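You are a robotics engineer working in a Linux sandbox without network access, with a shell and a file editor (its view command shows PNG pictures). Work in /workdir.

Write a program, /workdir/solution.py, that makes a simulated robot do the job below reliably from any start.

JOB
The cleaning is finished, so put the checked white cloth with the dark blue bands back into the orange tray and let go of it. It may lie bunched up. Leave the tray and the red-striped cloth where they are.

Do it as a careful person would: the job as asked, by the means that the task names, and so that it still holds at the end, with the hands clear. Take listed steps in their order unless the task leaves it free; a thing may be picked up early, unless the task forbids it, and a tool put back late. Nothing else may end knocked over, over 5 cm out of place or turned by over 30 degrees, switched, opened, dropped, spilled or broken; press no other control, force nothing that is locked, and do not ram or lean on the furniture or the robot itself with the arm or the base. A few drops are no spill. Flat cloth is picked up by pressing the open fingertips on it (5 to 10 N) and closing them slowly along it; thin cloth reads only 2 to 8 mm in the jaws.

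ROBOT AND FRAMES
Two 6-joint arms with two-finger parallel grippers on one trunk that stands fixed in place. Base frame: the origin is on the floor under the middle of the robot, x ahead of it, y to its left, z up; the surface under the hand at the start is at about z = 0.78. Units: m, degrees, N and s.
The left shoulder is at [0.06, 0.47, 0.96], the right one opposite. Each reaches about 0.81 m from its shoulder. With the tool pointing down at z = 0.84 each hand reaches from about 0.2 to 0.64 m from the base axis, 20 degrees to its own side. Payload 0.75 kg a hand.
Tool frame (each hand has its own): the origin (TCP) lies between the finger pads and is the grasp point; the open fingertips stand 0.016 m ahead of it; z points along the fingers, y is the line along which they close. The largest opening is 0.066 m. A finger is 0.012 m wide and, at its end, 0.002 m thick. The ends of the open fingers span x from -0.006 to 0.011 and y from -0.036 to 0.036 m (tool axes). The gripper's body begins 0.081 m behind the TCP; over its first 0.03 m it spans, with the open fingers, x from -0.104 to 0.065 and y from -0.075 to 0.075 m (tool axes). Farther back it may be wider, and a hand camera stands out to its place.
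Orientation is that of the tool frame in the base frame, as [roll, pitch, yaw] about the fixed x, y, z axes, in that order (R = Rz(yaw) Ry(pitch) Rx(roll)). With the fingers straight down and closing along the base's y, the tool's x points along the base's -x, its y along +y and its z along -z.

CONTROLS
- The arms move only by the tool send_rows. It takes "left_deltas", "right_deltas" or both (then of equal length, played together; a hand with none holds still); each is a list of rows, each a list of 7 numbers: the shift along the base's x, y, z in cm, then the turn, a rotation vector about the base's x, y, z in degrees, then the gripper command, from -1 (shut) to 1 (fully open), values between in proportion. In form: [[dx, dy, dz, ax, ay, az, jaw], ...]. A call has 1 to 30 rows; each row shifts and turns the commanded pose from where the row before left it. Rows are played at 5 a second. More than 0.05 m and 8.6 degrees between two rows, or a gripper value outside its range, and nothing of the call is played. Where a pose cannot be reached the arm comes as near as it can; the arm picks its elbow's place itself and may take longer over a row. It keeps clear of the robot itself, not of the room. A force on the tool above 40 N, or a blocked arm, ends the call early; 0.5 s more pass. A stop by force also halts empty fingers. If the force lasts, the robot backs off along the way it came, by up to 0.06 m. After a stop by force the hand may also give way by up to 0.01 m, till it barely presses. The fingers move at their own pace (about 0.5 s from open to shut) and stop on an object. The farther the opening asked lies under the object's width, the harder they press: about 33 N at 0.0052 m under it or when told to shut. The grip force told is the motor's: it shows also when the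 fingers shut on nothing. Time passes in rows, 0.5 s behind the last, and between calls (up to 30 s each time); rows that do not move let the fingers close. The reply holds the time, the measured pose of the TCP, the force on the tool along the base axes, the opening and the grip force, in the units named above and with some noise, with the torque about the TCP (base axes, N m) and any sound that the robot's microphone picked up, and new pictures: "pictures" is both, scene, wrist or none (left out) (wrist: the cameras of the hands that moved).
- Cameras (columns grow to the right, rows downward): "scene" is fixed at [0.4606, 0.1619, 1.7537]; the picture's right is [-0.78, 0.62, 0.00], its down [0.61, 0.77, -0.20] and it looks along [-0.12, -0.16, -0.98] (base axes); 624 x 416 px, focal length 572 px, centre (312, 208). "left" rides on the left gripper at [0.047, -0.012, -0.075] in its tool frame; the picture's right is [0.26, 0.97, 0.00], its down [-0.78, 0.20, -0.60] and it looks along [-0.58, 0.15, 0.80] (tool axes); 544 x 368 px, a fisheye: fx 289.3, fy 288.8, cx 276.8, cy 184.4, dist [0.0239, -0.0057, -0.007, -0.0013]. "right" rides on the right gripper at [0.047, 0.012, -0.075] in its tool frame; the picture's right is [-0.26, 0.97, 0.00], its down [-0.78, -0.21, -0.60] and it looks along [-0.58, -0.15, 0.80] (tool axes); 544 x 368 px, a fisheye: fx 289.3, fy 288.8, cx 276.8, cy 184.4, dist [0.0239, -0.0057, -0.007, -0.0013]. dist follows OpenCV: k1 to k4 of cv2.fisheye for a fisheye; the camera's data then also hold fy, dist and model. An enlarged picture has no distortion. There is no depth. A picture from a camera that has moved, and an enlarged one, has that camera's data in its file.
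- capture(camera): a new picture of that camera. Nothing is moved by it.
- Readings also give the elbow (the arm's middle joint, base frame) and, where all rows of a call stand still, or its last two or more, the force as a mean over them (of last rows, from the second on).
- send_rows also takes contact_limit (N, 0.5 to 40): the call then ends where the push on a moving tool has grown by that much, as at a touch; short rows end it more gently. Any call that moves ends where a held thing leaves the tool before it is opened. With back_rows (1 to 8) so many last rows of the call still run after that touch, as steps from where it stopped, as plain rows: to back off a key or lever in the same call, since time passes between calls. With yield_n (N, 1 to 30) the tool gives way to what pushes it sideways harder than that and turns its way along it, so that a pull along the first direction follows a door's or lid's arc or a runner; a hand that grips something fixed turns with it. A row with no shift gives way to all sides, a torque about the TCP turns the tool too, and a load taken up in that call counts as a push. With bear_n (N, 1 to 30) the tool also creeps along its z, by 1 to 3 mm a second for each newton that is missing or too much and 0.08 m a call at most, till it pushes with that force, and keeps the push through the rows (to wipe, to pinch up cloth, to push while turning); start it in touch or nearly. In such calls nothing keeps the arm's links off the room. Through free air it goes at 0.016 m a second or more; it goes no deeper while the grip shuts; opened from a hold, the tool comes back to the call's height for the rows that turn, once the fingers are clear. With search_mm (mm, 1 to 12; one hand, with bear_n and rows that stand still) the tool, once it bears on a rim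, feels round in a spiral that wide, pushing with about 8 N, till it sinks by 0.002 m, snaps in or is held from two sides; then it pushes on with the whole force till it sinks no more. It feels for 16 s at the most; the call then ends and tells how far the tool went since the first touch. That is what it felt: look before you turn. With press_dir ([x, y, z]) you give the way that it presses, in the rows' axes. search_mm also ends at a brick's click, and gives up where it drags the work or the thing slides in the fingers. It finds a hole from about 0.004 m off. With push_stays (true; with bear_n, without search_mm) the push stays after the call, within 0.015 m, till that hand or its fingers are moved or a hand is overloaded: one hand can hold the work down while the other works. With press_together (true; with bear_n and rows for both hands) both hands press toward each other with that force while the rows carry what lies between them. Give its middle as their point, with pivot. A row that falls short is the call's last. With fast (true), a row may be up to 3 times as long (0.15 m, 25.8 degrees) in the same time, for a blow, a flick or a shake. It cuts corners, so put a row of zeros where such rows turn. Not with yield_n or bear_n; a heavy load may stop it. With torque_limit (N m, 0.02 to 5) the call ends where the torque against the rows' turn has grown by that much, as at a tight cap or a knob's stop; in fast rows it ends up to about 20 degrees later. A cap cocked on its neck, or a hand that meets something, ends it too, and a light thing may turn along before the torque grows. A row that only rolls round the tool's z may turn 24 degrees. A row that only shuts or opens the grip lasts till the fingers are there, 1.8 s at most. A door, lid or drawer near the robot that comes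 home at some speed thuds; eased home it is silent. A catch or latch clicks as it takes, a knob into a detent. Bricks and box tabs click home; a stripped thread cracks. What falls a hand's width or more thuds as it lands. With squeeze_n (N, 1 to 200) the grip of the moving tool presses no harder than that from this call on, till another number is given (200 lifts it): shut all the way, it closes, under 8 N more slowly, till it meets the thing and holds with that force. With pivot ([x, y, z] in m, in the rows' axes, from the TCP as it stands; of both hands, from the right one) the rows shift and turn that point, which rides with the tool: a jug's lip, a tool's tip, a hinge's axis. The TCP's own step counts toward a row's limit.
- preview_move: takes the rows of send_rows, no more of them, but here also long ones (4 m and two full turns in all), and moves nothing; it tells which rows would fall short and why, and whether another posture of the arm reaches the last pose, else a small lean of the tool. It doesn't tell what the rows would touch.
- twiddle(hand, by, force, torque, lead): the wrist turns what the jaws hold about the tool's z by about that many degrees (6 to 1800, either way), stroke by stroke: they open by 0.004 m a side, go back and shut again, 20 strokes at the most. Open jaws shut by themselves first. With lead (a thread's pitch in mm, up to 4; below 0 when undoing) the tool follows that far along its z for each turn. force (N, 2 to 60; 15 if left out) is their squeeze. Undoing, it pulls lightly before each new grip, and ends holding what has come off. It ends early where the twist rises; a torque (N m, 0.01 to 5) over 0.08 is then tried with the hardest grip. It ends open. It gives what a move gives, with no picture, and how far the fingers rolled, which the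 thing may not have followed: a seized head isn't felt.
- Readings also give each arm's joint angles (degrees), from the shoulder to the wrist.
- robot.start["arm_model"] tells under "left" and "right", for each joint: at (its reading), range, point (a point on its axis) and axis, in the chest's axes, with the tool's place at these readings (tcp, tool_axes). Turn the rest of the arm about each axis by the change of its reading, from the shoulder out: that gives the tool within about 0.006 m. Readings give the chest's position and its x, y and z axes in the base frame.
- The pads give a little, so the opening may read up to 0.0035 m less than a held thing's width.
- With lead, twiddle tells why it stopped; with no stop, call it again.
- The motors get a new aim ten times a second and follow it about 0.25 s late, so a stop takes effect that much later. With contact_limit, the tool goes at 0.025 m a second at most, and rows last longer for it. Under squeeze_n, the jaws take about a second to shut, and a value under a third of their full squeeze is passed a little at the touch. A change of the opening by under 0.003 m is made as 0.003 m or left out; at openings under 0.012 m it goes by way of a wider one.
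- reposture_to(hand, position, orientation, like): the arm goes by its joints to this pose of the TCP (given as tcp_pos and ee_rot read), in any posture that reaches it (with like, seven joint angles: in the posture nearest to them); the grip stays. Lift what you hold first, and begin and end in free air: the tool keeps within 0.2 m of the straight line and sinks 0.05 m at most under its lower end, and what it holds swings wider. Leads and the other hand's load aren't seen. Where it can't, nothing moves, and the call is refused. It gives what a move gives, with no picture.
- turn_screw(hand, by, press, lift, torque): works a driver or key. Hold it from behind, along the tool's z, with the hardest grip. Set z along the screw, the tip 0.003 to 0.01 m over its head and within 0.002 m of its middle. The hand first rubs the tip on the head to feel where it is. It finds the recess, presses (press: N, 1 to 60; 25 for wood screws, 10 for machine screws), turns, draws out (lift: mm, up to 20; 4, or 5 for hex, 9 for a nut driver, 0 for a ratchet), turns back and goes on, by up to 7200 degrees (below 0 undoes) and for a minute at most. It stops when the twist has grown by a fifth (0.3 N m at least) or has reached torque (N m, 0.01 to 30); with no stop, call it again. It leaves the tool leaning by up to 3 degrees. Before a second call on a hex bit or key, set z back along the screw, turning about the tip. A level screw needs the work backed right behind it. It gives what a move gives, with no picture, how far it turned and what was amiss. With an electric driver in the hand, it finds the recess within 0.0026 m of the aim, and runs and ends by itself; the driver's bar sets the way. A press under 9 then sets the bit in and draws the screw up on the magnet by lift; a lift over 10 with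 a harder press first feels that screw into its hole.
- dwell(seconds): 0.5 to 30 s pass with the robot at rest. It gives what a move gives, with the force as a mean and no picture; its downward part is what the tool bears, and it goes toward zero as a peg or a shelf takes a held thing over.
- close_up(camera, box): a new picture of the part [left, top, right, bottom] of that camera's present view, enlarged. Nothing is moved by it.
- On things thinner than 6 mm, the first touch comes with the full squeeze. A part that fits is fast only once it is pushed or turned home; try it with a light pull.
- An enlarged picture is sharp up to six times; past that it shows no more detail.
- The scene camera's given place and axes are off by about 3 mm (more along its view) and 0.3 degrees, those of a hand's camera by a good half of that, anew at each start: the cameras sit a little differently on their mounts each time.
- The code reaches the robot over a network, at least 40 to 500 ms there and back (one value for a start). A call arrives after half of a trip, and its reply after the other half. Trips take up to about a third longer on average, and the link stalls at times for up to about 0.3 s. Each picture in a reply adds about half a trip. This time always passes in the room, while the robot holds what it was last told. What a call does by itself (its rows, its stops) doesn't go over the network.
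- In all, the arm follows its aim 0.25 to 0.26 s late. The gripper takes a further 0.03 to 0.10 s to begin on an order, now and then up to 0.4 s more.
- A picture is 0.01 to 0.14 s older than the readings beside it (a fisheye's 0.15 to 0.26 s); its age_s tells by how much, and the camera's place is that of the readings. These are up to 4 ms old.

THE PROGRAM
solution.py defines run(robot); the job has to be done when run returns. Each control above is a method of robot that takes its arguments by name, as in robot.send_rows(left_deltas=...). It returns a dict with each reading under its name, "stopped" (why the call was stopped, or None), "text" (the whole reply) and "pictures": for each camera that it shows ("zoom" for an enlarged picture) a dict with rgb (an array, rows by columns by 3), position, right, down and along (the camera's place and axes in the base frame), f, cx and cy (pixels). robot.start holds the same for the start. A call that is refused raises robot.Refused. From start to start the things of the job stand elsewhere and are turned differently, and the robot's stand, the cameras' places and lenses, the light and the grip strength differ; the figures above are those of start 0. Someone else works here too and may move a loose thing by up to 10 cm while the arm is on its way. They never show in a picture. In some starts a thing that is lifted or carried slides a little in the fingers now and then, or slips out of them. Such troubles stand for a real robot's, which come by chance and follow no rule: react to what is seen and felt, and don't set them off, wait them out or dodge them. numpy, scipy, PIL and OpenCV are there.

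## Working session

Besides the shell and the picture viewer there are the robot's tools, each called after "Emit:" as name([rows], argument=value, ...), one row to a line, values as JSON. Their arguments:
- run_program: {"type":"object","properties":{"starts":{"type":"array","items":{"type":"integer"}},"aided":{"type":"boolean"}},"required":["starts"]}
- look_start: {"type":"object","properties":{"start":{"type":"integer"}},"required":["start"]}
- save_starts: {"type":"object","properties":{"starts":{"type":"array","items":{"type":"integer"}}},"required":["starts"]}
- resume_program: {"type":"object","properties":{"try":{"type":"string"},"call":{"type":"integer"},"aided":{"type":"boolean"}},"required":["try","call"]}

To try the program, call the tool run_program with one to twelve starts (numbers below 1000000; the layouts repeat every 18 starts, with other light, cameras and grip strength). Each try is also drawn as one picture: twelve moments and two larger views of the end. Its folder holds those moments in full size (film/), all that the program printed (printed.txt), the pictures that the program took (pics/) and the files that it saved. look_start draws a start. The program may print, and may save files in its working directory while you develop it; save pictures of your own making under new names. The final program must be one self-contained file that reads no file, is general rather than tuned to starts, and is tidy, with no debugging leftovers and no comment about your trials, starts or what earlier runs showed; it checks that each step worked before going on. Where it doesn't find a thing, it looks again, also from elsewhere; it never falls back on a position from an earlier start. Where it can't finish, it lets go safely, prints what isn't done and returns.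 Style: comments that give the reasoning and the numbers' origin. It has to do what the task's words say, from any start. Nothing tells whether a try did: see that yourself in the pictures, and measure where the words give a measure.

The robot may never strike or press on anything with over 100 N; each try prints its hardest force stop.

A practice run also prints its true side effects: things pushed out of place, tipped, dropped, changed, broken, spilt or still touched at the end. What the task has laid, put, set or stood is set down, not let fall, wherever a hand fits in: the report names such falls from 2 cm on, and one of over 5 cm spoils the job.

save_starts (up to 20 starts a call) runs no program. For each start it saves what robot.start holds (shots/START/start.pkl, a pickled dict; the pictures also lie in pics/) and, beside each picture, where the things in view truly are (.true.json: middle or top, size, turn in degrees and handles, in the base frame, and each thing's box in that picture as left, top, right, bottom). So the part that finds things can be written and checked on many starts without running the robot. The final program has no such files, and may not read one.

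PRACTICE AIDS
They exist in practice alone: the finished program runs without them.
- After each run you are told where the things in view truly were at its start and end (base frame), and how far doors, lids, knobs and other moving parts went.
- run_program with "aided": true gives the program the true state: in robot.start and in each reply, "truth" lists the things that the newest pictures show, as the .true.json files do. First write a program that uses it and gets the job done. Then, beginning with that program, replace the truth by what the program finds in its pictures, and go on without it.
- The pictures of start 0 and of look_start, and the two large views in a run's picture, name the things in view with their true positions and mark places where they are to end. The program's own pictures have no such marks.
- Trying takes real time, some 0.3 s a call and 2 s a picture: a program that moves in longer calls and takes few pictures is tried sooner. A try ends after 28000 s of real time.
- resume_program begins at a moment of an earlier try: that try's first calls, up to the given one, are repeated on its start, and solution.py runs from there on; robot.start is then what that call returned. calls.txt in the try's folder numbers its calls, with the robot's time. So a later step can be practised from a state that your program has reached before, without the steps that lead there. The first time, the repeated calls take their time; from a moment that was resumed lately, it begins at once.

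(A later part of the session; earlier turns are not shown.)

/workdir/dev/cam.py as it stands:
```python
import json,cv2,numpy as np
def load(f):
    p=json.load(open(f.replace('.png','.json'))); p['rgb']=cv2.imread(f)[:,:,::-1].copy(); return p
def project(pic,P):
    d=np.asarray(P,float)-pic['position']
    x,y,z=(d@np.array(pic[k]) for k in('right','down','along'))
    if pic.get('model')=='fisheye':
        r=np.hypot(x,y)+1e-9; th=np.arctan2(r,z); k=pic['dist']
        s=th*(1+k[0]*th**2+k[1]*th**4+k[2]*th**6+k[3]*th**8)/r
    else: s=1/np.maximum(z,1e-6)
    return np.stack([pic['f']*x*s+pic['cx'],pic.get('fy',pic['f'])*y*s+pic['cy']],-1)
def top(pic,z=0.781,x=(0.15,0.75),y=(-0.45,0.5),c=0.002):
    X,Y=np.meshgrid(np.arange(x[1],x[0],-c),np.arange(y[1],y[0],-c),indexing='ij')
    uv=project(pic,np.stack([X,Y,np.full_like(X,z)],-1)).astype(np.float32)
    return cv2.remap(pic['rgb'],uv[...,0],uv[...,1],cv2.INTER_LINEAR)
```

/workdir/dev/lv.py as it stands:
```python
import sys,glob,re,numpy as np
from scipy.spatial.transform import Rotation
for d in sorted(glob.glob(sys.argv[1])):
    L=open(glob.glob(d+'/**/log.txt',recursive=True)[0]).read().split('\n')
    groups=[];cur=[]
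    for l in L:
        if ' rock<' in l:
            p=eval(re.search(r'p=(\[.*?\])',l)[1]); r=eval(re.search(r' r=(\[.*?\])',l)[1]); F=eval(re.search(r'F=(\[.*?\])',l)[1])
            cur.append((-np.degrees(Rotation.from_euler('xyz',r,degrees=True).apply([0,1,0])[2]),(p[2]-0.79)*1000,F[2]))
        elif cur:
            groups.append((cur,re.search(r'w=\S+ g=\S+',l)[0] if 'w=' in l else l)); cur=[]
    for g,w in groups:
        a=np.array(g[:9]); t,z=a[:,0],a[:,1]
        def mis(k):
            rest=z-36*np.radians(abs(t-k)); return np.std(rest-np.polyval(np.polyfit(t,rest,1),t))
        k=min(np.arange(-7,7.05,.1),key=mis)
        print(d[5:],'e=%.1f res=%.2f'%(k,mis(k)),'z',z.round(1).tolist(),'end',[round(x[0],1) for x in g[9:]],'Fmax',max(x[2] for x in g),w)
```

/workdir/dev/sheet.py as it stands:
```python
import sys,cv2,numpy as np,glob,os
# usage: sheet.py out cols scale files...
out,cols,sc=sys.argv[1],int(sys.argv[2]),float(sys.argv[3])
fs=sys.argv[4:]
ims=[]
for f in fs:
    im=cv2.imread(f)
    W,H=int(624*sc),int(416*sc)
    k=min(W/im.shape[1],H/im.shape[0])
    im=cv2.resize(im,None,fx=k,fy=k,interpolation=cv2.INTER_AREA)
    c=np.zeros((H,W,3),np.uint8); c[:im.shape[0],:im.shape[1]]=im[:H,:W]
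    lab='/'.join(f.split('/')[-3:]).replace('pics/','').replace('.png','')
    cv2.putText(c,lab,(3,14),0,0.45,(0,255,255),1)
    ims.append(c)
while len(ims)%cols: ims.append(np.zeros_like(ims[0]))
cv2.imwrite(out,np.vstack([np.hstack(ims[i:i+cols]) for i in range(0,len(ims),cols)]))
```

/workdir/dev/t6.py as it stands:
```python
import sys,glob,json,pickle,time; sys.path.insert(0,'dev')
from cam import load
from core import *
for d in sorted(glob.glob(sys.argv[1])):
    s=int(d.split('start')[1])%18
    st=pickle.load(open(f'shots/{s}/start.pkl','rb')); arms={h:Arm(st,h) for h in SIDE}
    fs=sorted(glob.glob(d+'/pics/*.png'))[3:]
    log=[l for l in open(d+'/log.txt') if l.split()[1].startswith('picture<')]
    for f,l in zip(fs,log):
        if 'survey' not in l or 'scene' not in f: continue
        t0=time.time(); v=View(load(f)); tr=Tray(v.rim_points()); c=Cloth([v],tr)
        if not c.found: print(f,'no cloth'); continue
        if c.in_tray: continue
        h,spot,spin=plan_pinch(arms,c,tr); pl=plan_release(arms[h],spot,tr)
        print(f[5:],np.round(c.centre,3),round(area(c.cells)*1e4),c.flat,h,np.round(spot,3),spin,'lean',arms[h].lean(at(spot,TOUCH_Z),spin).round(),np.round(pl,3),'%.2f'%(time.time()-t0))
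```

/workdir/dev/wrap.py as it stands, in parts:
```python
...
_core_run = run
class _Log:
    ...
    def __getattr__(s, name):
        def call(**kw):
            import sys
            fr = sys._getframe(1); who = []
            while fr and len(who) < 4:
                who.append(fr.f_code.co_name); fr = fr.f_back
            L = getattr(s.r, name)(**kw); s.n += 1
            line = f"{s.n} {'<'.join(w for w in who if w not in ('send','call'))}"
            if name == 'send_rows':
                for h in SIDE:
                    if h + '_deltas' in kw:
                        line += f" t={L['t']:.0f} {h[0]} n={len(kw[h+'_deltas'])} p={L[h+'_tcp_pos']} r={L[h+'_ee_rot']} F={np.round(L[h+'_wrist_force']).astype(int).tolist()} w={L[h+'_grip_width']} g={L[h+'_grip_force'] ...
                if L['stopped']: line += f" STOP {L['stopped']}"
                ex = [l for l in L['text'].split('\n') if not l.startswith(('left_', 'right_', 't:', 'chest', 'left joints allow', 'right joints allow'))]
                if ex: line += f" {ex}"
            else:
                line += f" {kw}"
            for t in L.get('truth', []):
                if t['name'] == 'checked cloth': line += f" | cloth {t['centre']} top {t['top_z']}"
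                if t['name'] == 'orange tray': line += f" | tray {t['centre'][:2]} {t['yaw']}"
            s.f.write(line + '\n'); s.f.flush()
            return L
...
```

View /workdir/runs/010_start89/film.png

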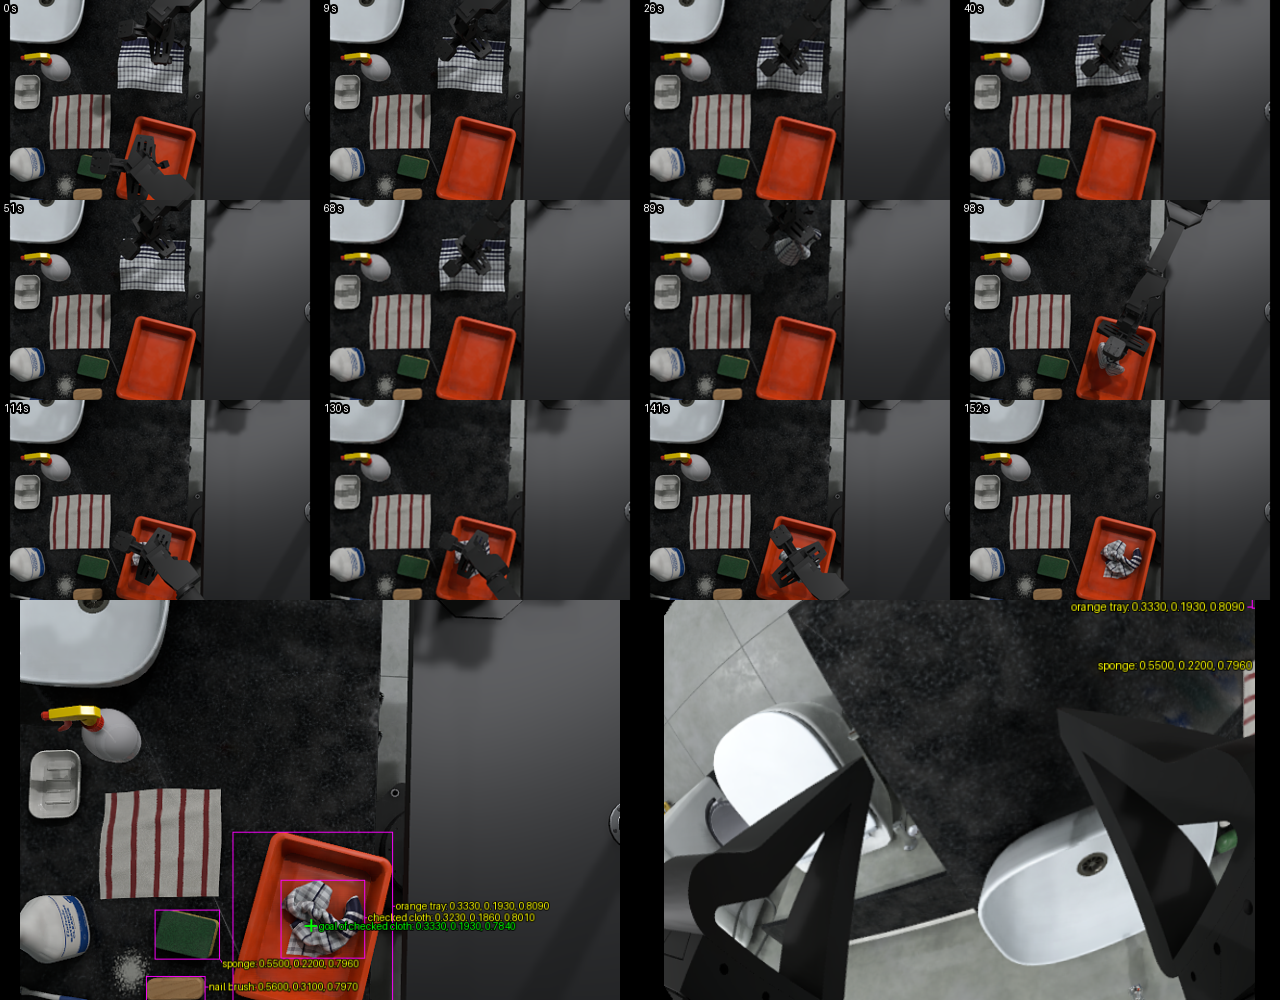

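```bash
cd /workdir && sed -n '6,25p' runs/010_start89/log.txt | grep -v "picture" | cut -c1-175; python dev/lv.py 'runs/010_start89'
```

```text
7 move<pinch<work t=12 r n=4 p=[0.368, -0.1564, 0.8329] r=[-179.9, 0.6, -134.5] F=[2, 3, 6] w=0.0659 g=0.1 | cloth [0.372, -0.162, 0.781] top 0.782 | tray [0.333, 0.193] 78.0
8 grip<pinch<work t=15 r n=13 p=[0.3693, -0.1553, 0.7969] r=[-179.9, 1.2, -134.5] F=[2, 3, 15] w=0.0659 g=0.0 | cloth [0.374, -0.16, 0.781] top 0.782 | tray [0.333, 0.193] 78.
9 rock<level<pinch t=17 r n=7 p=[0.3709, -0.1573, 0.7997] r=[172.4, 1.7, -134.3] F=[-1, -3, 11] w=0.0659 g=0.1 | cloth [0.375, -0.158, 0.781] top 0.782 | tray [0.333, 0.193] 7
10 rock<level<pinch t=18 r n=4 p=[0.3709, -0.1569, 0.7992] r=[173.6, 1.6, -134.3] F=[5, 2, 12] w=0.0659 g=0.0 | cloth [0.375, -0.158, 0.781] top 0.782 | tray [0.333, 0.193] 78
11 rock<level<pinch t=20 r n=4 p=[0.3699, -0.1561, 0.7987] r=[175.8, 1.4, -134.0] F=[0, -1, 12] w=0.0659 g=0.1 | cloth [0.375, -0.158, 0.781] top 0.782 | tray [0.333, 0.193] 7
12 rock<level<pinch t=21 r n=4 p=[0.37, -0.1546, 0.7979] r=[177.9, 1.7, -134.5] F=[5, 5, 14] w=0.0659 g=0.1 | cloth [0.375, -0.158, 0.781] top 0.782 | tray [0.333, 0.193] 78.0
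13 rock<level<pinch t=23 r n=4 p=[0.3697, -0.1543, 0.7969] r=[-179.8, 1.6, -134.2] F=[-2, -1, 13] w=0.0659 g=0.1 | cloth [0.375, -0.159, 0.781] top 0.782 | tray [0.333, 0.193]
14 rock<level<pinch t=24 r n=4 p=[0.3699, -0.1539, 0.7965] r=[-178.1, 1.9, -134.1] F=[6, 7, 14] w=0.0659 g=0.0 | cloth [0.375, -0.159, 0.781] top 0.782 | tray [0.333, 0.193] 7
15 rock<level<pinch t=26 r n=4 p=[0.3699, -0.1538, 0.796] r=[-176.3, 1.9, -134.5] F=[3, 3, 14] w=0.0659 g=0.1 | cloth [0.375, -0.16, 0.781] top 0.782 | tray [0.333, 0.193] 78.
16 rock<level<pinch t=27 r n=4 p=[0.3695, -0.1529, 0.7973] r=[-174.2, 2.0, -134.7] F=[2, 4, 12] w=0.0659 g=0.0 | cloth [0.375, -0.16, 0.781] top 0.782 | tray [0.333, 0.193] 78
17 rock<level<pinch t=29 r n=4 p=[0.3689, -0.1523, 0.7991] r=[-172.1, 2.1, -134.6] F=[-3, -1, 11] w=0.0659 g=0.1 | cloth [0.375, -0.161, 0.781] top 0.782 | tray [0.333, 0.193]
18 rock<level<pinch t=31 r n=5 p=[0.3692, -0.1545, 0.7968] r=[-175.0, 1.6, -134.2] F=[2, 3, 14] w=0.0659 g=0.1 | cloth [0.375, -0.161, 0.781] top 0.782 | tray [0.333, 0.193] 7
19 rock<level<pinch t=32 r n=4 p=[0.3693, -0.1549, 0.7959] r=[-176.1, 1.5, -134.4] F=[1, 2, 13] w=0.0659 g=0.1 | cloth [0.375, -0.161, 0.781] top 0.782 | tray [0.333, 0.193] 7
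20 rock<level<pinch t=34 r n=4 p=[0.3694, -0.155, 0.7959] r=[-176.1, 1.5, -134.4] F=[4, 3, 11] w=0.0659 g=0.1 | cloth [0.375, -0.161, 0.781] top 0.782 | tray [0.333, 0.193] 78
21 rock<level<pinch t=35 r n=4 p=[0.3694, -0.1546, 0.7962] r=[-175.7, 1.6, -134.2] F=[2, 2, 12] w=0.0659 g=0.1 | cloth [0.375, -0.161, 0.781] top 0.782 | tray [0.333, 0.193] 7
22 grip<pinch<work t=40 r n=11 p=[0.3686, -0.1541, 0.7958] r=[-175.2, 1.7, -134.4] F=[2, 4, 13] w=0.0 g=25.8 | cloth [0.385, -0.176, 0.783] top 0.812 | tray [0.333, 0.193] 78.
23 grip<pinch<work t=41 r n=3 p=[0.3686, -0.1541, 0.7958] r=[-175.2, 1.7, -134.4] F=[3, 4, 14] w=0.0 g=25.6 | cloth [0.385, -0.176, 0.783] top 0.812 | tray [0.333, 0.193] 78.0
24 grip<pinch<work t=42 r n=1 p=[0.3723, -0.1573, 0.7965] r=[-175.2, 1.8, -134.6] F=[-1, -7, 14] w=0.0655 g=0.1 | cloth [0.372, -0.159, 0.781] top 0.798 | tray [0.333, 0.193] 
010_start89 e=4.2 res=0.09 z [9.7, 9.2, 8.7, 7.9, 6.9, 6.5, 6.0, 7.3, 9.1] end [np.float64(5.0), np.float64(3.9), np.float64(3.9), np.float64(4.3)] Fmax 14 w=0.0 g=25.8
010_start89 e=4.0 res=0.11 z [9.7, 9.3, 8.7, 8.0, 7.0, 6.4, 5.9, 7.5, 9.1] end [np.float64(4.7), np.float64(4.1)] Fmax 15 w=0.0052 g=4.3
```

```bash
cd /workdir && cat > dev/fault.py <<'E'

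# ---- development fault injection (never part of the final program)
import sys as _sys
_LAY = [(0.331,0.185),(0.342,0.173),(0.317,0.111),(0.348,0.14),(0.357,0.104),(0.352,0.144),(0.359,0.172),(0.384,0.118),(0.311,0.09),(0.369,0.254),(0.34,0.117),(0.346,0.094),(0.389,0.133),(0.328,0.178),(0.339,0.217),(0.361,0.251),(0.339,0.243),(0.333,0.193)]
_MODES = MODES
class _Fault:
    def __init__(s, r):
        s.r = r; s.start = r.start; s.Refused = r.Refused; s.done = False; s.nscene = 0; s.held = False
        t = [t for t in r.start['truth'] if t['name'] == 'orange tray'][0]['centre'][:2]
        s.mode = _MODES[int(np.argmin(np.linalg.norm(np.array(_LAY) - t, axis=1)))]; print('FAULT', s.mode); s.last = r.start
    def who(s):
        fr = _sys._getframe(2); w = []
        while fr: w.append(fr.f_code.co_name); fr = fr.f_back
        return w
    def capture(s, camera):
        L = s.r.capture(camera=camera); p = L['pictures'][camera]; w = s.who(); m = s.mode
        s.nscene += camera == 'scene'
        if camera == 'scene' and (m[0] == 'blind' and s.nscene <= m[1]): p['rgb'] = p['rgb'] * 0 + 20
        if m[0] == 'shift':
            if m[1] == 'hover': on = s.nscene <= 1
            elif m[1] == 'late': on = not s.held
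            else:
                s.k = getattr(s, 'k', 0) + ('tray_stayed' in w); on = s.k < m[1]
            if on: p['position'] = list(np.array(p['position']) + [*m[2], 0])
        return L
    def send_rows(s, **kw):
        w = s.who(); m = s.mode; h = 'left' if 'left_deltas' in kw else 'right'; rows = kw[h + '_deltas']
        if 'carry' in w: s.held = True
        if m[0] == 'slip' and 'carry' in w and not s.done:
            P = np.array(s.last[h + '_tcp_pos']) + np.cumsum(np.array(rows)[:, :3], 0) / 100
            hit = np.nonzero((P[:, 1] > m[1]) & (P[:, 2] > m[2]))[0]
            if len(hit):
                k = hit[0]; s.done = True
                s.r.send_rows(**{h + '_deltas': rows[:k] + [rows[k][:6] + [0.3]]})
                rows = [[0] * 6 + [-1]] * 3; kw = {h + '_deltas': rows}
        s.last = s.r.send_rows(**kw); return s.last
def run(robot):
    _core_run(_Log(_Fault(robot)))
E
cat > dev/mk.sh <<'E'
(cat dev/core.py dev/wrap.py; echo "MODES = $1"; cat dev/fault.py) > solution.py
E
sed -i 's/fr = sys._getframe(1); who = \[\]/fr = sys._getframe(1); who = []/' dev/wrap.py
sh dev/mk.sh "{1:('slip',-1,0.98), 2:('slip',-0.02,1.0), 3:('slip',0.12,1.0), 4:('blind',1), 5:('blind',99), 7:('shift','hover',(0.0,0.07)), 8:('shift','late',(0.05,-0.04)), 10:('shift',3,(-0.04,0.05)), 9:('blind',2), 0:('slip',0.05,1.0)}"; python -c "import solution"
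```

```text
(no output)
```

Emit:
run_program(starts=[73,74,75,76,77,79,80,82,81,72], aided=true)

```text
start 73: the program ran to its end; ended at 100 s after 52 calls; force stops 0; side effects: none; picture: runs/011_start73/film.png
truly, at the start (base frame, m): checked cloth middle [0.372, -0.162, 0.781], its own corners [[0.253, -0.057, 0.781], [0.248, -0.256, 0.781], [0.486, -0.262, 0.781], [0.491, -0.063, 0.781]], 100% lying open; tray top [0.342, 0.173, 0.784], turned 82.0 degrees; orange tray middle [0.342, 0.173, 0.809], turned 82.0 degrees; sponge middle [0.55, 0.22, 0.796]; nail brush middle [0.56, 0.31, 0.797], turned 5.0 degrees; yellow spray head middle [0.721, -0.112, 0.88], turned -170.0 degrees; red-striped cloth middle [0.615, 0.065, 0.781], its own corners [[0.504, 0.154, 0.782], [0.515, -0.039, 0.782], [0.725, -0.02, 0.781], [0.712, 0.17, 0.782]], 97% lying open; water sprayer middle [0.705, -0.115, 0.851], turned -170.0 degrees; red trigger middle [0.744, -0.108, 0.924], turned to -0.0 degrees (shut 0.0, open 20.0); bathroom cleaner trigger middle [0.743, 0.254, 1.005], turned to -0.0 degrees (shut 0.0, open 20.0)
truly, at the end (base frame, m): checked cloth middle [0.345, 0.181, 0.802], its own corners [[0.335, 0.184, 0.785], [0.325, 0.182, 0.787], [0.35, 0.199, 0.789], [0.325, 0.226, 0.79]], 25% lying open; tray top [0.342, 0.173, 0.784], turned 82.0 degrees; empty soap carton middle [0.556, 0.434, 0.797], turned -104.0 degrees; capsule box middle [0.57, 0.605, 0.8], turned -90.0 degrees; nail brush middle [0.56, 0.31, 0.797], turned 5.0 degrees; laundry capsule middle [0.6, 0.627, 0.794], turned 3.0 degrees; orange tray middle [0.342, 0.173, 0.809], turned 82.0 degrees; sponge middle [0.55, 0.22, 0.796]
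truly, parts that move: red trigger turns from 0 (shut) to 20 (open) degrees: -0 at the start, -0 to -0 on the way, -0 at the end; bathroom cleaner trigger turns from 0 (shut) to 20 (open) degrees: -0 at the start, -0 to -0 on the way, -0 at the end; left cupboard door turns from 0 (shut) to 100 (open) degrees: 0 at the start, 0 to 0 on the way, 0 at the end; top counter drawer slides from 0 (shut) to 420 (open) mm: 0 at the start, 0 to 0 on the way, 0 at the end
FAULT ('slip', -1, 0.98)
Round broken off: the cloth slipped out of the fingers.
Done: the checked cloth lies in the orange tray and the hands are clear.

start 74: the program ran to its end; ended at 108 s after 54 calls; force stops 0; side effects: none; picture: runs/011_start74/film.png
truly, at the start (base frame, m): checked cloth middle [0.372, -0.162, 0.781], its own corners [[0.253, -0.057, 0.781], [0.248, -0.256, 0.781], [0.486, -0.262, 0.781], [0.491, -0.063, 0.781]], 100% lying open; tray top [0.317, 0.111, 0.784], turned 90.0 degrees; orange tray middle [0.317, 0.111, 0.809], turned 90.0 degrees; sponge middle [0.55, 0.22, 0.796]; nail brush middle [0.56, 0.31, 0.797], turned 5.0 degrees; red-striped cloth middle [0.615, 0.065, 0.781], its own corners [[0.504, 0.154, 0.782], [0.515, -0.039, 0.782], [0.725, -0.02, 0.781], [0.712, 0.17, 0.782]], 97% lying open; yellow spray head middle [0.721, -0.112, 0.88], turned -170.0 degrees; bathroom cleaner trigger middle [0.743, 0.254, 1.005], turned to -0.0 degrees (shut 0.0, open 20.0); empty soap carton middle [0.556, 0.434, 0.797], turned -104.0 degrees; water sprayer middle [0.705, -0.115, 0.851], turned -170.0 degrees
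truly, at the end (base frame, m): checked cloth middle [0.337, 0.133, 0.801], its own corners [[0.332, 0.147, 0.786], [0.277, 0.119, 0.785], [0.348, 0.111, 0.785], [0.352, 0.179, 0.785]], 22% lying open; tray top [0.317, 0.111, 0.784], turned 90.0 degrees; laundry capsule middle [0.541, 0.583, 0.794], turned 4.0 degrees; empty soap carton middle [0.556, 0.434, 0.797], turned -104.0 degrees; laundry capsule middle [0.539, 0.626, 0.794], turned -2.0 degrees; capsule box middle [0.57, 0.605, 0.8], turned -90.0 degrees; laundry capsule middle [0.601, 0.584, 0.794], turned -4.0 degrees; nail brush middle [0.56, 0.31, 0.797], turned 5.0 degrees; laundry capsule middle [0.6, 0.627, 0.794], turned 3.0 degrees; sponge middle [0.55, 0.22, 0.796]
truly, parts that move: bathroom cleaner trigger turns from 0 (shut) to 20 (open) degrees: -0 at the start, -0 to -0 on the way, -0 at the end; left cupboard door turns from 0 (shut) to 100 (open) degrees: 0 at the start, 0 to 0 on the way, 0 at the end; top counter drawer slides from 0 (shut) to 420 (open) mm: 0 at the start, 0 to 0 on the way, 0 at the end
FAULT ('slip', -0.02, 1.0)
Round broken off: the cloth slipped out of the fingers.
Done: the checked cloth lies in the orange tray and the hands are clear.

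start 75: the program ran to its end; ended at 101 s after 53 calls; force stops 0; side effects: none; picture: runs/011_start75/film.png
truly, at the start (base frame, m): checked cloth middle [0.373, -0.162, 0.781], its own corners [[0.253, -0.057, 0.781], [0.248, -0.256, 0.781], [0.486, -0.262, 0.781], [0.491, -0.063, 0.781]], 100% lying open; tray top [0.348, 0.14, 0.784], turned 84.0 degrees; orange tray middle [0.348, 0.14, 0.809], turned 84.0 degrees; sponge middle [0.55, 0.22, 0.796]; nail brush middle [0.56, 0.31, 0.797], turned 5.0 degrees; red-striped cloth middle [0.615, 0.065, 0.781], its own corners [[0.504, 0.154, 0.782], [0.516, -0.039, 0.782], [0.725, -0.02, 0.781], [0.712, 0.17, 0.782]], 97% lying open; yellow spray head middle [0.721, -0.112, 0.88], turned -170.0 degrees; water sprayer middle [0.705, -0.115, 0.851], turned -170.0 degrees; bathroom cleaner trigger middle [0.742, 0.254, 1.005], turned to -0.0 degrees (shut 0.0, open 20.0); red trigger middle [0.744, -0.108, 0.924], turned to -0.0 degrees (shut 0.0, open 20.0); empty soap carton middle [0.556, 0.434, 0.797], turned -104.0 degrees
truly, at the end (base frame, m): checked cloth middle [0.337, 0.149, 0.797], its own corners [[0.362, 0.141, 0.785], [0.31, 0.121, 0.789], [0.429, 0.148, 0.8], [0.275, 0.203, 0.785]], 40% lying open; tray top [0.348, 0.14, 0.784], turned 84.0 degrees; empty soap carton middle [0.556, 0.434, 0.797], turned -104.0 degrees; nail brush middle [0.56, 0.31, 0.797], turned 5.0 degrees; sponge middle [0.55, 0.22, 0.796]
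truly, parts that move: bathroom cleaner trigger turns from 0 (shut) to 20 (open) degrees: -0 at the start, -0 to -0 on the way, -0 at the end; red trigger turns from 0 (shut) to 20 (open) degrees: -0 at the start, -0 to -0 on the way, -0 at the end; top counter drawer slides from 0 (shut) to 420 (open) mm: 0 at the start, 0 to 0 on the way, 0 at the end
FAULT ('slip', 0.12, 1.0)
Round broken off: the cloth slipped out of the fingers.
Done: the checked cloth lies in the orange tray and the hands are clear.

start 76: the program ran to its end; ended at 75 s after 44 calls; force stops 0; side effects: none; picture: runs/011_start76/film.png
truly, at the start (base frame, m): checked cloth middle [0.373, -0.112, 0.781], its own corners [[0.253, -0.007, 0.781], [0.248, -0.206, 0.781], [0.486, -0.212, 0.781], [0.491, -0.013, 0.781]], 100% lying open; tray top [0.357, 0.104, 0.784], turned -179.0 degrees; orange tray middle [0.357, 0.104, 0.809], turned -179.0 degrees; sponge middle [0.55, 0.27, 0.796]; yellow spray head middle [0.721, -0.062, 0.88], turned -170.0 degrees; red-striped cloth middle [0.615, 0.115, 0.781], its own corners [[0.504, 0.204, 0.782], [0.516, 0.011, 0.782], [0.725, 0.03, 0.781], [0.712, 0.22, 0.782]], 97% lying open; water sprayer middle [0.705, -0.065, 0.851], turned -170.0 degrees; nail brush middle [0.56, 0.36, 0.797], turned 5.0 degrees; red trigger middle [0.744, -0.058, 0.924], turned to -0.0 degrees (shut 0.0, open 20.0); bathroom cleaner trigger middle [0.742, 0.304, 1.005], turned to -0.0 degrees (shut 0.0, open 20.0)
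truly, at the end (base frame, m): checked cloth middle [0.364, 0.094, 0.803], its own corners [[0.395, 0.098, 0.79], [0.344, 0.05, 0.792], [0.411, 0.067, 0.786], [0.358, 0.145, 0.789]], 29% lying open; tray top [0.357, 0.104, 0.784], turned -179.0 degrees; empty soap carton middle [0.556, 0.484, 0.797], turned -104.0 degrees; laundry capsule middle [0.541, 0.633, 0.794], turned 4.0 degrees; nail brush middle [0.56, 0.36, 0.797], turned 5.0 degrees; laundry capsule middle [0.539, 0.676, 0.794], turned -2.0 degrees; capsule box middle [0.57, 0.655, 0.8], turned -90.0 degrees; laundry capsule middle [0.601, 0.634, 0.794], turned -4.0 degrees; laundry capsule middle [0.6, 0.677, 0.794], turned 3.0 degrees; sponge middle [0.55, 0.27, 0.796]; bathroom cleaner trigger middle [0.742, 0.304, 1.005], turned to -0.0 degrees (shut 0.0, open 20.0)
truly, parts that move: red trigger turns from 0 (shut) to 20 (open) degrees: -0 at the start, -0 to -0 on the way, -0 at the end; bathroom cleaner trigger turns from 0 (shut) to 20 (open) degrees: -0 at the start, -0 to -0 on the way, -0 at the end; top counter drawer slides from 0 (shut) to 420 (open) mm: 0 at the start, 0 to 0 on the way, 0 at the end; left cupboard door turns from 0 (shut) to 100 (open) degrees: 0 at the start, 0 to 0 on the way, 0 at the end
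FAULT ('blind', 1)
Round broken off: the orange tray isn't to be seen.
Done: the checked cloth lies in the orange tray and the hands are clear.

start 77: the program ran to its end; ended at 110 s after 57 calls; force stops 0; side effects: none; picture: runs/011_start77/film.png
truly, at the start (base frame, m): checked cloth middle [0.373, -0.112, 0.781], its own corners [[0.253, -0.007, 0.781], [0.248, -0.206, 0.781], [0.486, -0.212, 0.781], [0.491, -0.013, 0.781]], 100% lying open; tray top [0.352, 0.144, 0.784], turned 84.0 degrees; orange tray middle [0.352, 0.144, 0.809], turned 84.0 degrees; sponge middle [0.55, 0.27, 0.796]; nail brush middle [0.56, 0.36, 0.797], turned 5.0 degrees; red-striped cloth middle [0.615, 0.115, 0.781], its own corners [[0.504, 0.204, 0.782], [0.516, 0.011, 0.782], [0.725, 0.03, 0.781], [0.712, 0.22, 0.782]], 97% lying open; yellow spray head middle [0.721, -0.062, 0.88], turned -170.0 degrees; water sprayer middle [0.705, -0.065, 0.851], turned -170.0 degrees; bathroom cleaner trigger middle [0.742, 0.304, 1.005], turned to -0.0 degrees (shut 0.0, open 20.0); red trigger middle [0.744, -0.058, 0.924], turned to -0.0 degrees (shut 0.0, open 20.0); empty soap carton middle [0.556, 0.484, 0.797], turned -104.0 degrees; bathroom cleaner middle [0.755, 0.27, 0.915], turned -70.0 degrees
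truly, at the end (base frame, m): checked cloth middle [0.368, 0.154, 0.802], its own corners [[0.414, 0.218, 0.786], [0.341, 0.111, 0.789], [0.354, 0.176, 0.785], [0.386, 0.202, 0.787]], 26% lying open; tray top [0.352, 0.144, 0.784], turned 84.0 degrees; empty soap carton middle [0.556, 0.484, 0.797], turned -104.0 degrees; laundry capsule middle [0.541, 0.633, 0.794], turned 4.0 degrees; nail brush middle [0.56, 0.36, 0.797], turned 5.0 degrees; laundry capsule middle [0.539, 0.676, 0.794], turned -2.0 degrees; capsule box middle [0.57, 0.655, 0.8], turned -90.0 degrees; laundry capsule middle [0.601, 0.634, 0.794], turned -4.0 degrees; sponge middle [0.55, 0.27, 0.796]; laundry capsule middle [0.6, 0.677, 0.794], turned 3.0 degrees; bathroom cleaner trigger middle [0.742, 0.304, 1.005], turned to -0.0 degrees (shut 0.0, open 20.0); orange tray middle [0.352, 0.144, 0.809], turned 84.0 degrees
truly, parts that move: bathroom cleaner trigger turns from 0 (shut) to 20 (open) degrees: -0 at the start, -0 to -0 on the way, -0 at the end; red trigger turns from 0 (shut) to 20 (open) degrees: -0 at the start, -0 to -0 on the way, -0 at the end; top counter drawer slides from 0 (shut) to 420 (open) mm: 0 at the start, 0 to 0 on the way, 0 at the end; left cupboard door turns from 0 (shut) to 100 (open) degrees: 0 at the start, 0 to 0 on the way, 0 at the end
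FAULT ('blind', 99)
The pinch caught no fold.
Done: the checked cloth lies in the orange tray and the hands are clear.

start 79: the program ran to its end; ended at 70 s after 36 calls; force stops 0; side effects: none; picture: runs/011_start79/film.png
truly, at the start (base frame, m): checked cloth middle [0.422, -0.162, 0.781], its own corners [[0.303, -0.057, 0.781], [0.298, -0.256, 0.781], [0.536, -0.262, 0.781], [0.541, -0.063, 0.781]], 100% lying open; tray top [0.384, 0.118, 0.784], turned -83.0 degrees; orange tray middle [0.384, 0.118, 0.809], turned -83.0 degrees; sponge middle [0.6, 0.22, 0.796]; nail brush middle [0.61, 0.31, 0.797], turned 5.0 degrees; red-striped cloth middle [0.665, 0.065, 0.781], its own corners [[0.554, 0.154, 0.782], [0.565, -0.039, 0.782], [0.775, -0.02, 0.781], [0.762, 0.17, 0.782]], 97% lying open; yellow spray head middle [0.771, -0.112, 0.88], turned -170.0 degrees; water sprayer middle [0.755, -0.115, 0.851], turned -170.0 degrees; empty soap carton middle [0.606, 0.434, 0.797], turned -104.0 degrees; red trigger middle [0.794, -0.108, 0.924], turned to -0.0 degrees (shut 0.0, open 20.0); bathroom cleaner trigger middle [0.793, 0.254, 1.005], turned to -0.0 degrees (shut 0.0, open 20.0); bathroom cleaner middle [0.805, 0.22, 0.915], turned -70.0 degrees
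truly, at the end (base frame, m): checked cloth middle [0.39, 0.12, 0.804], its own corners [[0.394, 0.133, 0.785], [0.379, 0.068, 0.79], [0.399, 0.123, 0.785], [0.389, 0.169, 0.787]], 25% lying open; tray top [0.384, 0.118, 0.784], turned -83.0 degrees; laundry capsule middle [0.591, 0.583, 0.794], turned 4.0 degrees; empty soap carton middle [0.606, 0.434, 0.797], turned -104.0 degrees; laundry capsule middle [0.589, 0.626, 0.794], turned -2.0 degrees; capsule box middle [0.62, 0.605, 0.8], turned -90.0 degrees; laundry capsule middle [0.651, 0.584, 0.794], turned -4.0 degrees; nail brush middle [0.61, 0.31, 0.797], turned 5.0 degrees; laundry capsule middle [0.65, 0.627, 0.794], turned 3.0 degrees
truly, parts that move: red trigger turns from 0 (shut) to 20 (open) degrees: -0 at the start, -0 to -0 on the way, -0 at the end; bathroom cleaner trigger turns from 0 (shut) to 20 (open) degrees: -0 at the start, -0 to -0 on the way, -0 at the end; left cupboard door turns from 0 (shut) to 100 (open) degrees: 0 at the start, 0 to 0 on the way, 0 at the end; top counter drawer slides from 0 (shut) to 420 (open) mm: 0 at the start, 0 to 0 on the way, 0 at the end
FAULT ('shift', 'hover', (0.0, 0.07))
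The cloth or the tray seems to have been moved; looking again.
Done: the checked cloth lies in the orange tray and the hands are clear.

start 80: the program ran to its end; ended at 70 s after 37 calls; force stops 0; side effects: none; picture: runs/011_start80/film.png
truly, at the start (base frame, m): checked cloth middle [0.372, -0.162, 0.781], its own corners [[0.253, -0.057, 0.781], [0.248, -0.256, 0.781], [0.486, -0.262, 0.781], [0.491, -0.063, 0.781]], 100% lying open; tray top [0.311, 0.09, 0.784], turned -89.0 degrees; orange tray middle [0.311, 0.09, 0.809], turned -89.0 degrees; sponge middle [0.55, 0.22, 0.796]; nail brush middle [0.56, 0.31, 0.797], turned 5.0 degrees; red-striped cloth middle [0.615, 0.065, 0.781], its own corners [[0.504, 0.154, 0.782], [0.515, -0.039, 0.782], [0.725, -0.02, 0.781], [0.712, 0.17, 0.782]], 97% lying open; yellow spray head middle [0.721, -0.112, 0.88], turned -170.0 degrees; bathroom cleaner trigger middle [0.743, 0.254, 1.005], turned to -0.0 degrees (shut 0.0, open 20.0)
truly, at the end (base frame, m): checked cloth middle [0.285, 0.085, 0.798], its own corners [[0.314, 0.131, 0.786], [0.286, 0.014, 0.785], [0.345, 0.103, 0.789], [0.234, 0.106, 0.801]], 24% lying open; tray top [0.311, 0.09, 0.784], turned -89.0 degrees; laundry capsule middle [0.541, 0.583, 0.794], turned 4.0 degrees; empty soap carton middle [0.556, 0.434, 0.797], turned -104.0 degrees; laundry capsule middle [0.539, 0.626, 0.794], turned -2.0 degrees; capsule box middle [0.57, 0.605, 0.8], turned -90.0 degrees; laundry capsule middle [0.601, 0.584, 0.794], turned -4.0 degrees; nail brush middle [0.56, 0.31, 0.797], turned 5.0 degrees; laundry capsule middle [0.6, 0.627, 0.794], turned 3.0 degrees; sponge middle [0.55, 0.22, 0.796]; blue bath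 jug middle [0.73, 0.518, 0.84], turned -150.0 degrees
truly, parts that move: bathroom cleaner trigger turns from 0 (shut) to 20 (open) degrees: -0 at the start, -0 to -0 on the way, -0 at the end; red trigger turns from 0 (shut) to 20 (open) degrees: -0 at the start, -0 to -0 on the way, -0 at the end; top counter drawer slides from 0 (shut) to 420 (open) mm: 0 at the start, 0 to 0 on the way, 0 at the end; left cupboard door turns from 0 (shut) to 100 (open) degrees: 0 at the start, 0 to 0 on the way, 0 at the end
FAULT ('shift', 'late', (0.05, -0.04))
The tray has been moved; finding it again.
Done: the checked cloth lies in the orange tray and the hands are clear.

start 82: the program ran to its end; ended at 82 s after 45 calls; force stops 0; side effects: none; picture: runs/011_start82/film.png
truly, at the start (base frame, m): checked cloth middle [0.373, -0.162, 0.781], its own corners [[0.253, -0.057, 0.781], [0.248, -0.256, 0.781], [0.486, -0.262, 0.781], [0.491, -0.063, 0.781]], 100% lying open; tray top [0.34, 0.117, 0.784], turned 74.0 degrees; orange tray middle [0.34, 0.117, 0.809], turned 74.0 degrees; sponge middle [0.55, 0.22, 0.796]; nail brush middle [0.56, 0.31, 0.797], turned 5.0 degrees; red-striped cloth middle [0.615, 0.065, 0.781], its own corners [[0.504, 0.154, 0.782], [0.516, -0.039, 0.782], [0.725, -0.02, 0.781], [0.712, 0.17, 0.782]], 97% lying open; bathroom cleaner trigger middle [0.742, 0.254, 1.005], turned to -0.0 degrees (shut 0.0, open 20.0); empty soap carton middle [0.556, 0.434, 0.797], turned -104.0 degrees; bathroom cleaner middle [0.755, 0.22, 0.915], turned -70.0 degrees; top counter drawer middle [0.454, 0.415, 0.63], slid to 0.0 (shut 0.0, open 0.42); yellow spray head middle [0.721, -0.112, 0.88], turned -170.0 degrees
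truly, at the end (base frame, m): checked cloth middle [0.346, 0.096, 0.796], its own corners [[0.313, 0.16, 0.785], [0.333, 0.064, 0.785], [0.376, 0.095, 0.785], [0.41, 0.129, 0.785]], 25% lying open; tray top [0.34, 0.117, 0.784], turned 74.0 degrees; empty soap carton middle [0.556, 0.434, 0.797], turned -104.0 degrees; capsule box middle [0.57, 0.605, 0.8], turned -90.0 degrees; nail brush middle [0.56, 0.31, 0.797], turned 5.0 degrees; sponge middle [0.55, 0.22, 0.796]; blue bath jug middle [0.73, 0.518, 0.84], turned -150.0 degrees
truly, parts that move: bathroom cleaner trigger turns from 0 (shut) to 20 (open) degrees: -0 at the start, -0 to -0 on the way, -0 at the end; top counter drawer slides from 0 (shut) to 420 (open) mm: 0 at the start, 0 to 0 on the way, 0 at the end; red trigger turns from 0 (shut) to 20 (open) degrees: -0 at the start, -0 to -0 on the way, -0 at the end; left cupboard door turns from 0 (shut) to 100 (open) degrees: 0 at the start, 0 to 0 on the way, 0 at the end
FAULT ('shift', 3, (-0.04, 0.05))
The tray has been moved; finding it again.
Done: the checked cloth lies in the orange tray and the hands are clear.

start 81: the program ran to its end; ended at 132 s after 70 calls; force stops 0; side effects: none; picture: runs/011_start81/film.png
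truly, at the start (base frame, m): checked cloth middle [0.423, -0.112, 0.781], its own corners [[0.303, -0.007, 0.781], [0.298, -0.206, 0.781], [0.536, -0.212, 0.781], [0.541, -0.013, 0.781]], 100% lying open; tray top [0.369, 0.254, 0.784], turned -89.0 degrees; orange tray middle [0.369, 0.254, 0.809], turned -89.0 degrees; sponge middle [0.6, 0.27, 0.796]; nail brush middle [0.61, 0.36, 0.797], turned 5.0 degrees; yellow spray head middle [0.771, -0.062, 0.88], turned -170.0 degrees; red-striped cloth middle [0.665, 0.115, 0.781], its own corners [[0.554, 0.204, 0.782], [0.566, 0.011, 0.782], [0.775, 0.03, 0.781], [0.762, 0.22, 0.782]], 97% lying open; water sprayer middle [0.755, -0.065, 0.851], turned -170.0 degrees
truly, at the end (base frame, m): checked cloth middle [0.351, 0.278, 0.801], its own corners [[0.334, 0.292, 0.79], [0.358, 0.186, 0.785], [0.337, 0.259, 0.785], [0.329, 0.316, 0.79]], 26% lying open; tray top [0.369, 0.254, 0.784], turned -89.0 degrees; orange tray middle [0.369, 0.254, 0.809], turned -89.0 degrees; empty soap carton middle [0.606, 0.484, 0.797], turned -104.0 degrees; nail brush middle [0.61, 0.36, 0.797], turned 5.0 degrees; sponge middle [0.6, 0.27, 0.796]
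truly, parts that move: red trigger turns from 0 (shut) to 20 (open) degrees: -0 at the start, -0 to -0 on the way, -0 at the end; left cupboard door turns from 0 (shut) to 100 (open) degrees: 0 at the start, 0 to 0 on the way, 0 at the end; bathroom cleaner trigger turns from 0 (shut) to 20 (open) degrees: -0 at the start, -0 to -0 on the way, -0 at the end; top counter drawer slides from 0 (shut) to 420 (open) mm: 0 at the start, 0 to 0 on the way, 0 at the end
FAULT ('blind', 2)
The pinch caught no fold.
Done: the checked cloth lies in the orange tray and the hands are clear.

start 72: the program ran to its end; ended at 140 s after 74 calls; force stops 0; side effects: none; picture: runs/011_start72/film.png
truly, at the start (base frame, m): checked cloth middle [0.372, -0.162, 0.781], its own corners [[0.253, -0.057, 0.781], [0.248, -0.256, 0.781], [0.486, -0.262, 0.781], [0.491, -0.063, 0.781]], 100% lying open; tray top [0.331, 0.185, 0.784], turned 75.0 degrees; orange tray middle [0.331, 0.185, 0.809], turned 75.0 degrees; yellow spray head middle [0.721, -0.112, 0.88], turned -170.0 degrees; sponge middle [0.55, 0.22, 0.796]; red-striped cloth middle [0.615, 0.065, 0.781], its own corners [[0.504, 0.154, 0.782], [0.515, -0.039, 0.782], [0.725, -0.02, 0.781], [0.712, 0.17, 0.782]], 97% lying open; water sprayer middle [0.705, -0.115, 0.851], turned -170.0 degrees; nail brush middle [0.56, 0.31, 0.797], turned 5.0 degrees; red trigger middle [0.744, -0.108, 0.924], turned to -0.0 degrees (shut 0.0, open 20.0)
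truly, at the end (base frame, m): checked cloth middle [0.327, 0.2, 0.801], its own corners [[0.287, 0.25, 0.785], [0.327, 0.211, 0.785], [0.287, 0.262, 0.788], [0.379, 0.226, 0.785]], 18% lying open; tray top [0.331, 0.185, 0.784], turned 75.0 degrees; laundry capsule middle [0.541, 0.583, 0.794], turned 4.0 degrees; empty soap carton middle [0.556, 0.434, 0.797], turned -104.0 degrees; laundry capsule middle [0.539, 0.626, 0.794], turned -2.0 degrees; capsule box middle [0.57, 0.605, 0.8], turned -90.0 degrees; laundry capsule middle [0.601, 0.584, 0.794], turned -4.0 degrees; nail brush middle [0.56, 0.31, 0.797], turned 5.0 degrees; laundry capsule middle [0.6, 0.627, 0.794], turned 3.0 degrees; orange tray middle [0.331, 0.185, 0.809], turned 75.0 degrees; sponge middle [0.55, 0.22, 0.796]; blue bath jug middle [0.73, 0.518, 0.84], turned -150.0 degrees
truly, parts that move: red trigger turns from 0 (shut) to 20 (open) degrees: -0 at the start, -0 to -0 on the way, -0 at the end; left cupboard door turns from 0 (shut) to 100 (open) degrees: 0 at the start, 0 to 0 on the way, 0 at the end; bathroom cleaner trigger turns from 0 (shut) to 20 (open) degrees: -0 at the start, -0 to -0 on the way, -0 at the end; top counter drawer slides from 0 (shut) to 420 (open) mm: 0 at the start, 0 to 0 on the way, 0 at the end; middle counter drawer slides from 0 (shut) to 420 (open) mm: 0 at the start, 0 to 0 on the way, 0 at the end
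FAULT ('slip', 0.05, 1.0)
Round broken off: the cloth slipped out of the fingers.
Done: the checked cloth lies in the orange tray and the hands are clear.
```

```bash
cd /workdir && python - <<'E'
import glob,os
fs=[]
for s in (73,74,75,72):
    d=f'runs/011_start{s}'
    P=sorted(glob.glob(d+'/pics/*.png'))[3:]
    log=[l for l in open(d+'/log.txt') if l.split()[1].startswith('picture<')]
    sv=[f for f,l in zip(P,log) if 'survey' in l]
    fs+=[sv[1],sv[-1]]
os.system('python dev/sheet.py dev/s.png 4 0.55 '+' '.join(fs))
E
python dev/lv.py 'runs/011*' | cut -c1-34,85-; grep -h STOP runs/011*/log.txt | cut -c1-210;  python dev/t6.py 'runs/011_start7[2-5]'
```

```text
011_start72 e=0.1 res=0.11 z [11.1np.float64(0.5), np.float64(0.2)] Fmax 15 w=0.0062 g=4.0
011_start73 e=-0.7 res=0.13 z [11. [np.float64(0.0), np.float64(-0.5)] Fmax 14 w=0.0058 g=5.1
011_start74 e=-3.0 res=0.08 z [12.end [np.float64(-2.6), np.float64(-2.8)] Fmax 16 w=0.0021 g=30.4
011_start75 e=-0.9 res=0.13 z [12. [np.float64(-0.5), np.float64(-0.5), np.float64(-0.9)] Fmax 15 w=0.0021 g=24.6
011_start76 e=1.1 res=0.10 z [10.2.float64(1.6), np.float64(1.2)] Fmax 14 w=0.0046 g=2.9
011_start77 e=1.8 res=0.06 z [11.2p.float64(2.2), np.float64(2.1)] Fmax 14 w=0.0022 g=29.9
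011_start79 e=-0.8 res=0.11 z [11.[np.float64(-0.1), np.float64(-0.9)] Fmax 14 w=0.0022 g=30.2
011_start80 e=-1.1 res=0.16 z [11. [np.float64(-0.5), np.float64(-1.0)] Fmax 14 w=0.002 g=33.0
011_start81 e=-0.1 res=0.12 z [12.d [np.float64(0.5), np.float64(0.1)] Fmax 14 w=0.0022 g=32.9
011_start82 e=-0.3 res=0.08 z [12.d [np.float64(0.2), np.float64(0.1), np.float64(-0.3)] Fmax 14 w=0.0019 g=28.8
011_start72/pics/004_scene.png [ 0.377 -0.158] 480 True right [ 0.38 -0.16] 0 lean 0.0 [0.335 0.187 0.845] 0.16
011_start72/pics/041_scene.png [0.41  0.018] 137 False right [0.428 0.   ] 60 lean 18.0 [0.335 0.187 0.845] 0.13
011_start73/pics/004_scene.png [ 0.364 -0.162] 507 True right [ 0.364 -0.16 ] 0 lean 0.0 [0.341 0.176 0.84 ] 0.16
011_start73/pics/038_scene.png [ 0.375 -0.183] 134 False right [ 0.372 -0.184] 0 lean 0.0 [0.341 0.176 0.84 ] 0.09
011_start74/pics/004_scene.png [ 0.366 -0.157] 473 True right [ 0.364 -0.16 ] 0 lean 0.0 [0.31  0.112 0.82 ] 0.17
011_start74/pics/042_scene.png [ 0.325 -0.025] 135 False right [ 0.292 -0.072] 30 lean 0.0 [0.31  0.114 0.82 ] 0.17
011_start75/pics/004_scene.png [ 0.359 -0.17 ] 530 True right [ 0.356 -0.168] 0 lean 0.0 [0.347 0.133 0.825] 0.17
```

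View /workdir/dev/s.png

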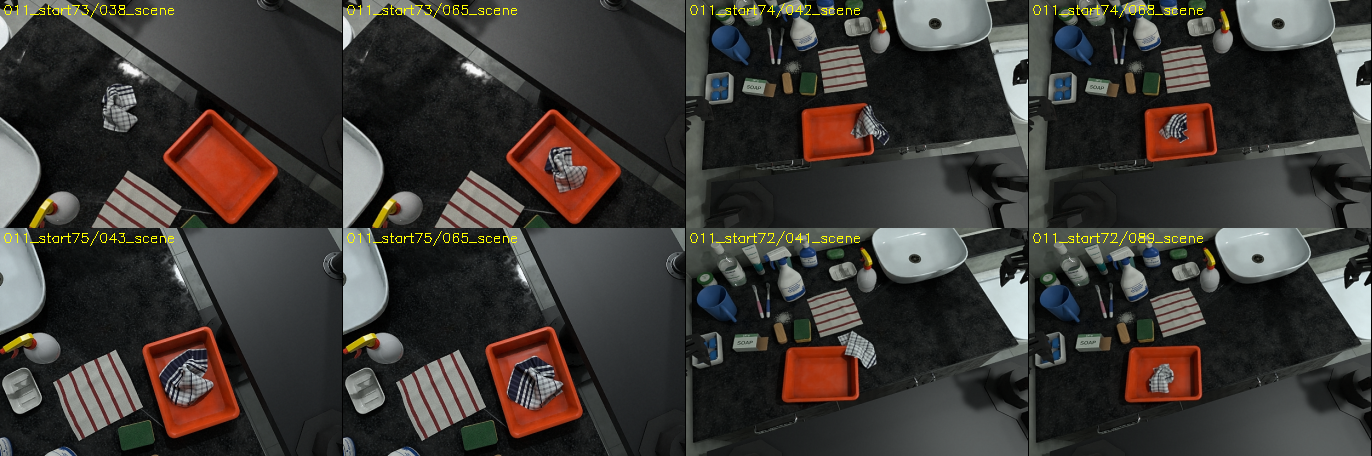

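```bash
cd /workdir && cat dev/core.py dev/wrap.py > solution.py; grep -h "grip<pinch" runs/011_start{77,81}/log.txt | cut -c1-170 | grep -v "n=3 "
```

```text
11 grip<pinch<work t=21 r n=13 p=[0.3903, -0.1095, 0.7976] r=[179.9, 0.7, -132.4] F=[3, 4, 11] w=0.0659 g=0.0 | cloth [0.373, -0.111, 0.781] top 0.782 | tray [0.352, 0.14
12 grip<pinch<work t=29 r n=11 p=[0.3909, -0.1089, 0.7964] r=[-179.7, 1.0, -132.6] F=[-4, -4, 12] w=0.0 g=10.1 | cloth [0.352, -0.093, 0.781] top 0.799 | tray [0.352, 0.1
14 grip<pinch<work t=33 r n=1 p=[0.3898, -0.1071, 0.7977] r=[-179.9, 1.0, -132.5] F=[-8, -6, 1] w=0.0655 g=0.0 | cloth [0.375, -0.11, 0.781] top 0.786 | tray [0.352, 0.14
26 grip<pinch<work t=54 r n=13 p=[0.3811, -0.1081, 0.7975] r=[180.0, 1.2, -131.8] F=[3, 5, 13] w=0.0655 g=0.0 | cloth [0.373, -0.113, 0.781] top 0.784 | tray [0.352, 0.14
38 grip<pinch<work t=76 r n=11 p=[0.3813, -0.1072, 0.797] r=[-178.1, 1.4, -131.5] F=[-1, 0, 13] w=0.0022 g=29.9 | cloth [0.376, -0.116, 0.786] top 0.817 | tray [0.352, 0.
11 grip<pinch<work t=21 l n=13 p=[0.3915, -0.0992, 0.7976] r=[-179.9, 27.0, 120.3] F=[2, -3, 6] w=0.066 g=0.0 | cloth [0.423, -0.112, 0.781] top 0.782 | tray [0.369, 0.25
12 grip<pinch<work t=30 l n=11 p=[0.3939, -0.1013, 0.7957] r=[-179.9, 28.3, 120.1] F=[-7, 13, 10] w=0.0 g=14.7 | cloth [0.403, -0.13, 0.781] top 0.791 | tray [0.369, 0.25
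14 grip<pinch<work t=33 l n=1 p=[0.3883, -0.1069, 0.7972] r=[179.9, 28.8, 119.3] F=[7, -14, 12] w=0.0651 g=0.0 | cloth [0.421, -0.12, 0.781] top 0.784 | tray [0.369, 0.25
23 grip<pinch<work t=49 r n=13 p=[0.4137, -0.1169, 0.7983] r=[-179.9, 1.0, -134.9] F=[2, 2, 12] w=0.066 g=0.1 | cloth [0.42, -0.11, 0.781] top 0.784 | tray [0.369, 0.254]
35 grip<pinch<work t=70 r n=11 p=[0.4158, -0.1161, 0.7983] r=[179.9, 1.5, -135.0] F=[-2, -3, 11] w=0.0022 g=32.9 | cloth [0.42, -0.114, 0.786] top 0.812 | tray [0.369, 0.
55 grip<pinch<work t=102 l n=13 p=[0.3898, -0.0436, 0.8011] r=[180.0, 13.4, 122.7] F=[2, -2, 10] w=0.0657 g=0.0 | cloth [0.396, -0.012, 0.792] top 0.824 | tray [0.369, 0.
56 grip<pinch<work t=111 l n=11 p=[0.3902, -0.0458, 0.7992] r=[-180.0, 14.1, 122.5] F=[-5, 7, 11] w=0.0065 g=5.1 | cloth [0.391, -0.022, 0.793] top 0.823 | tray [0.369, 0
```

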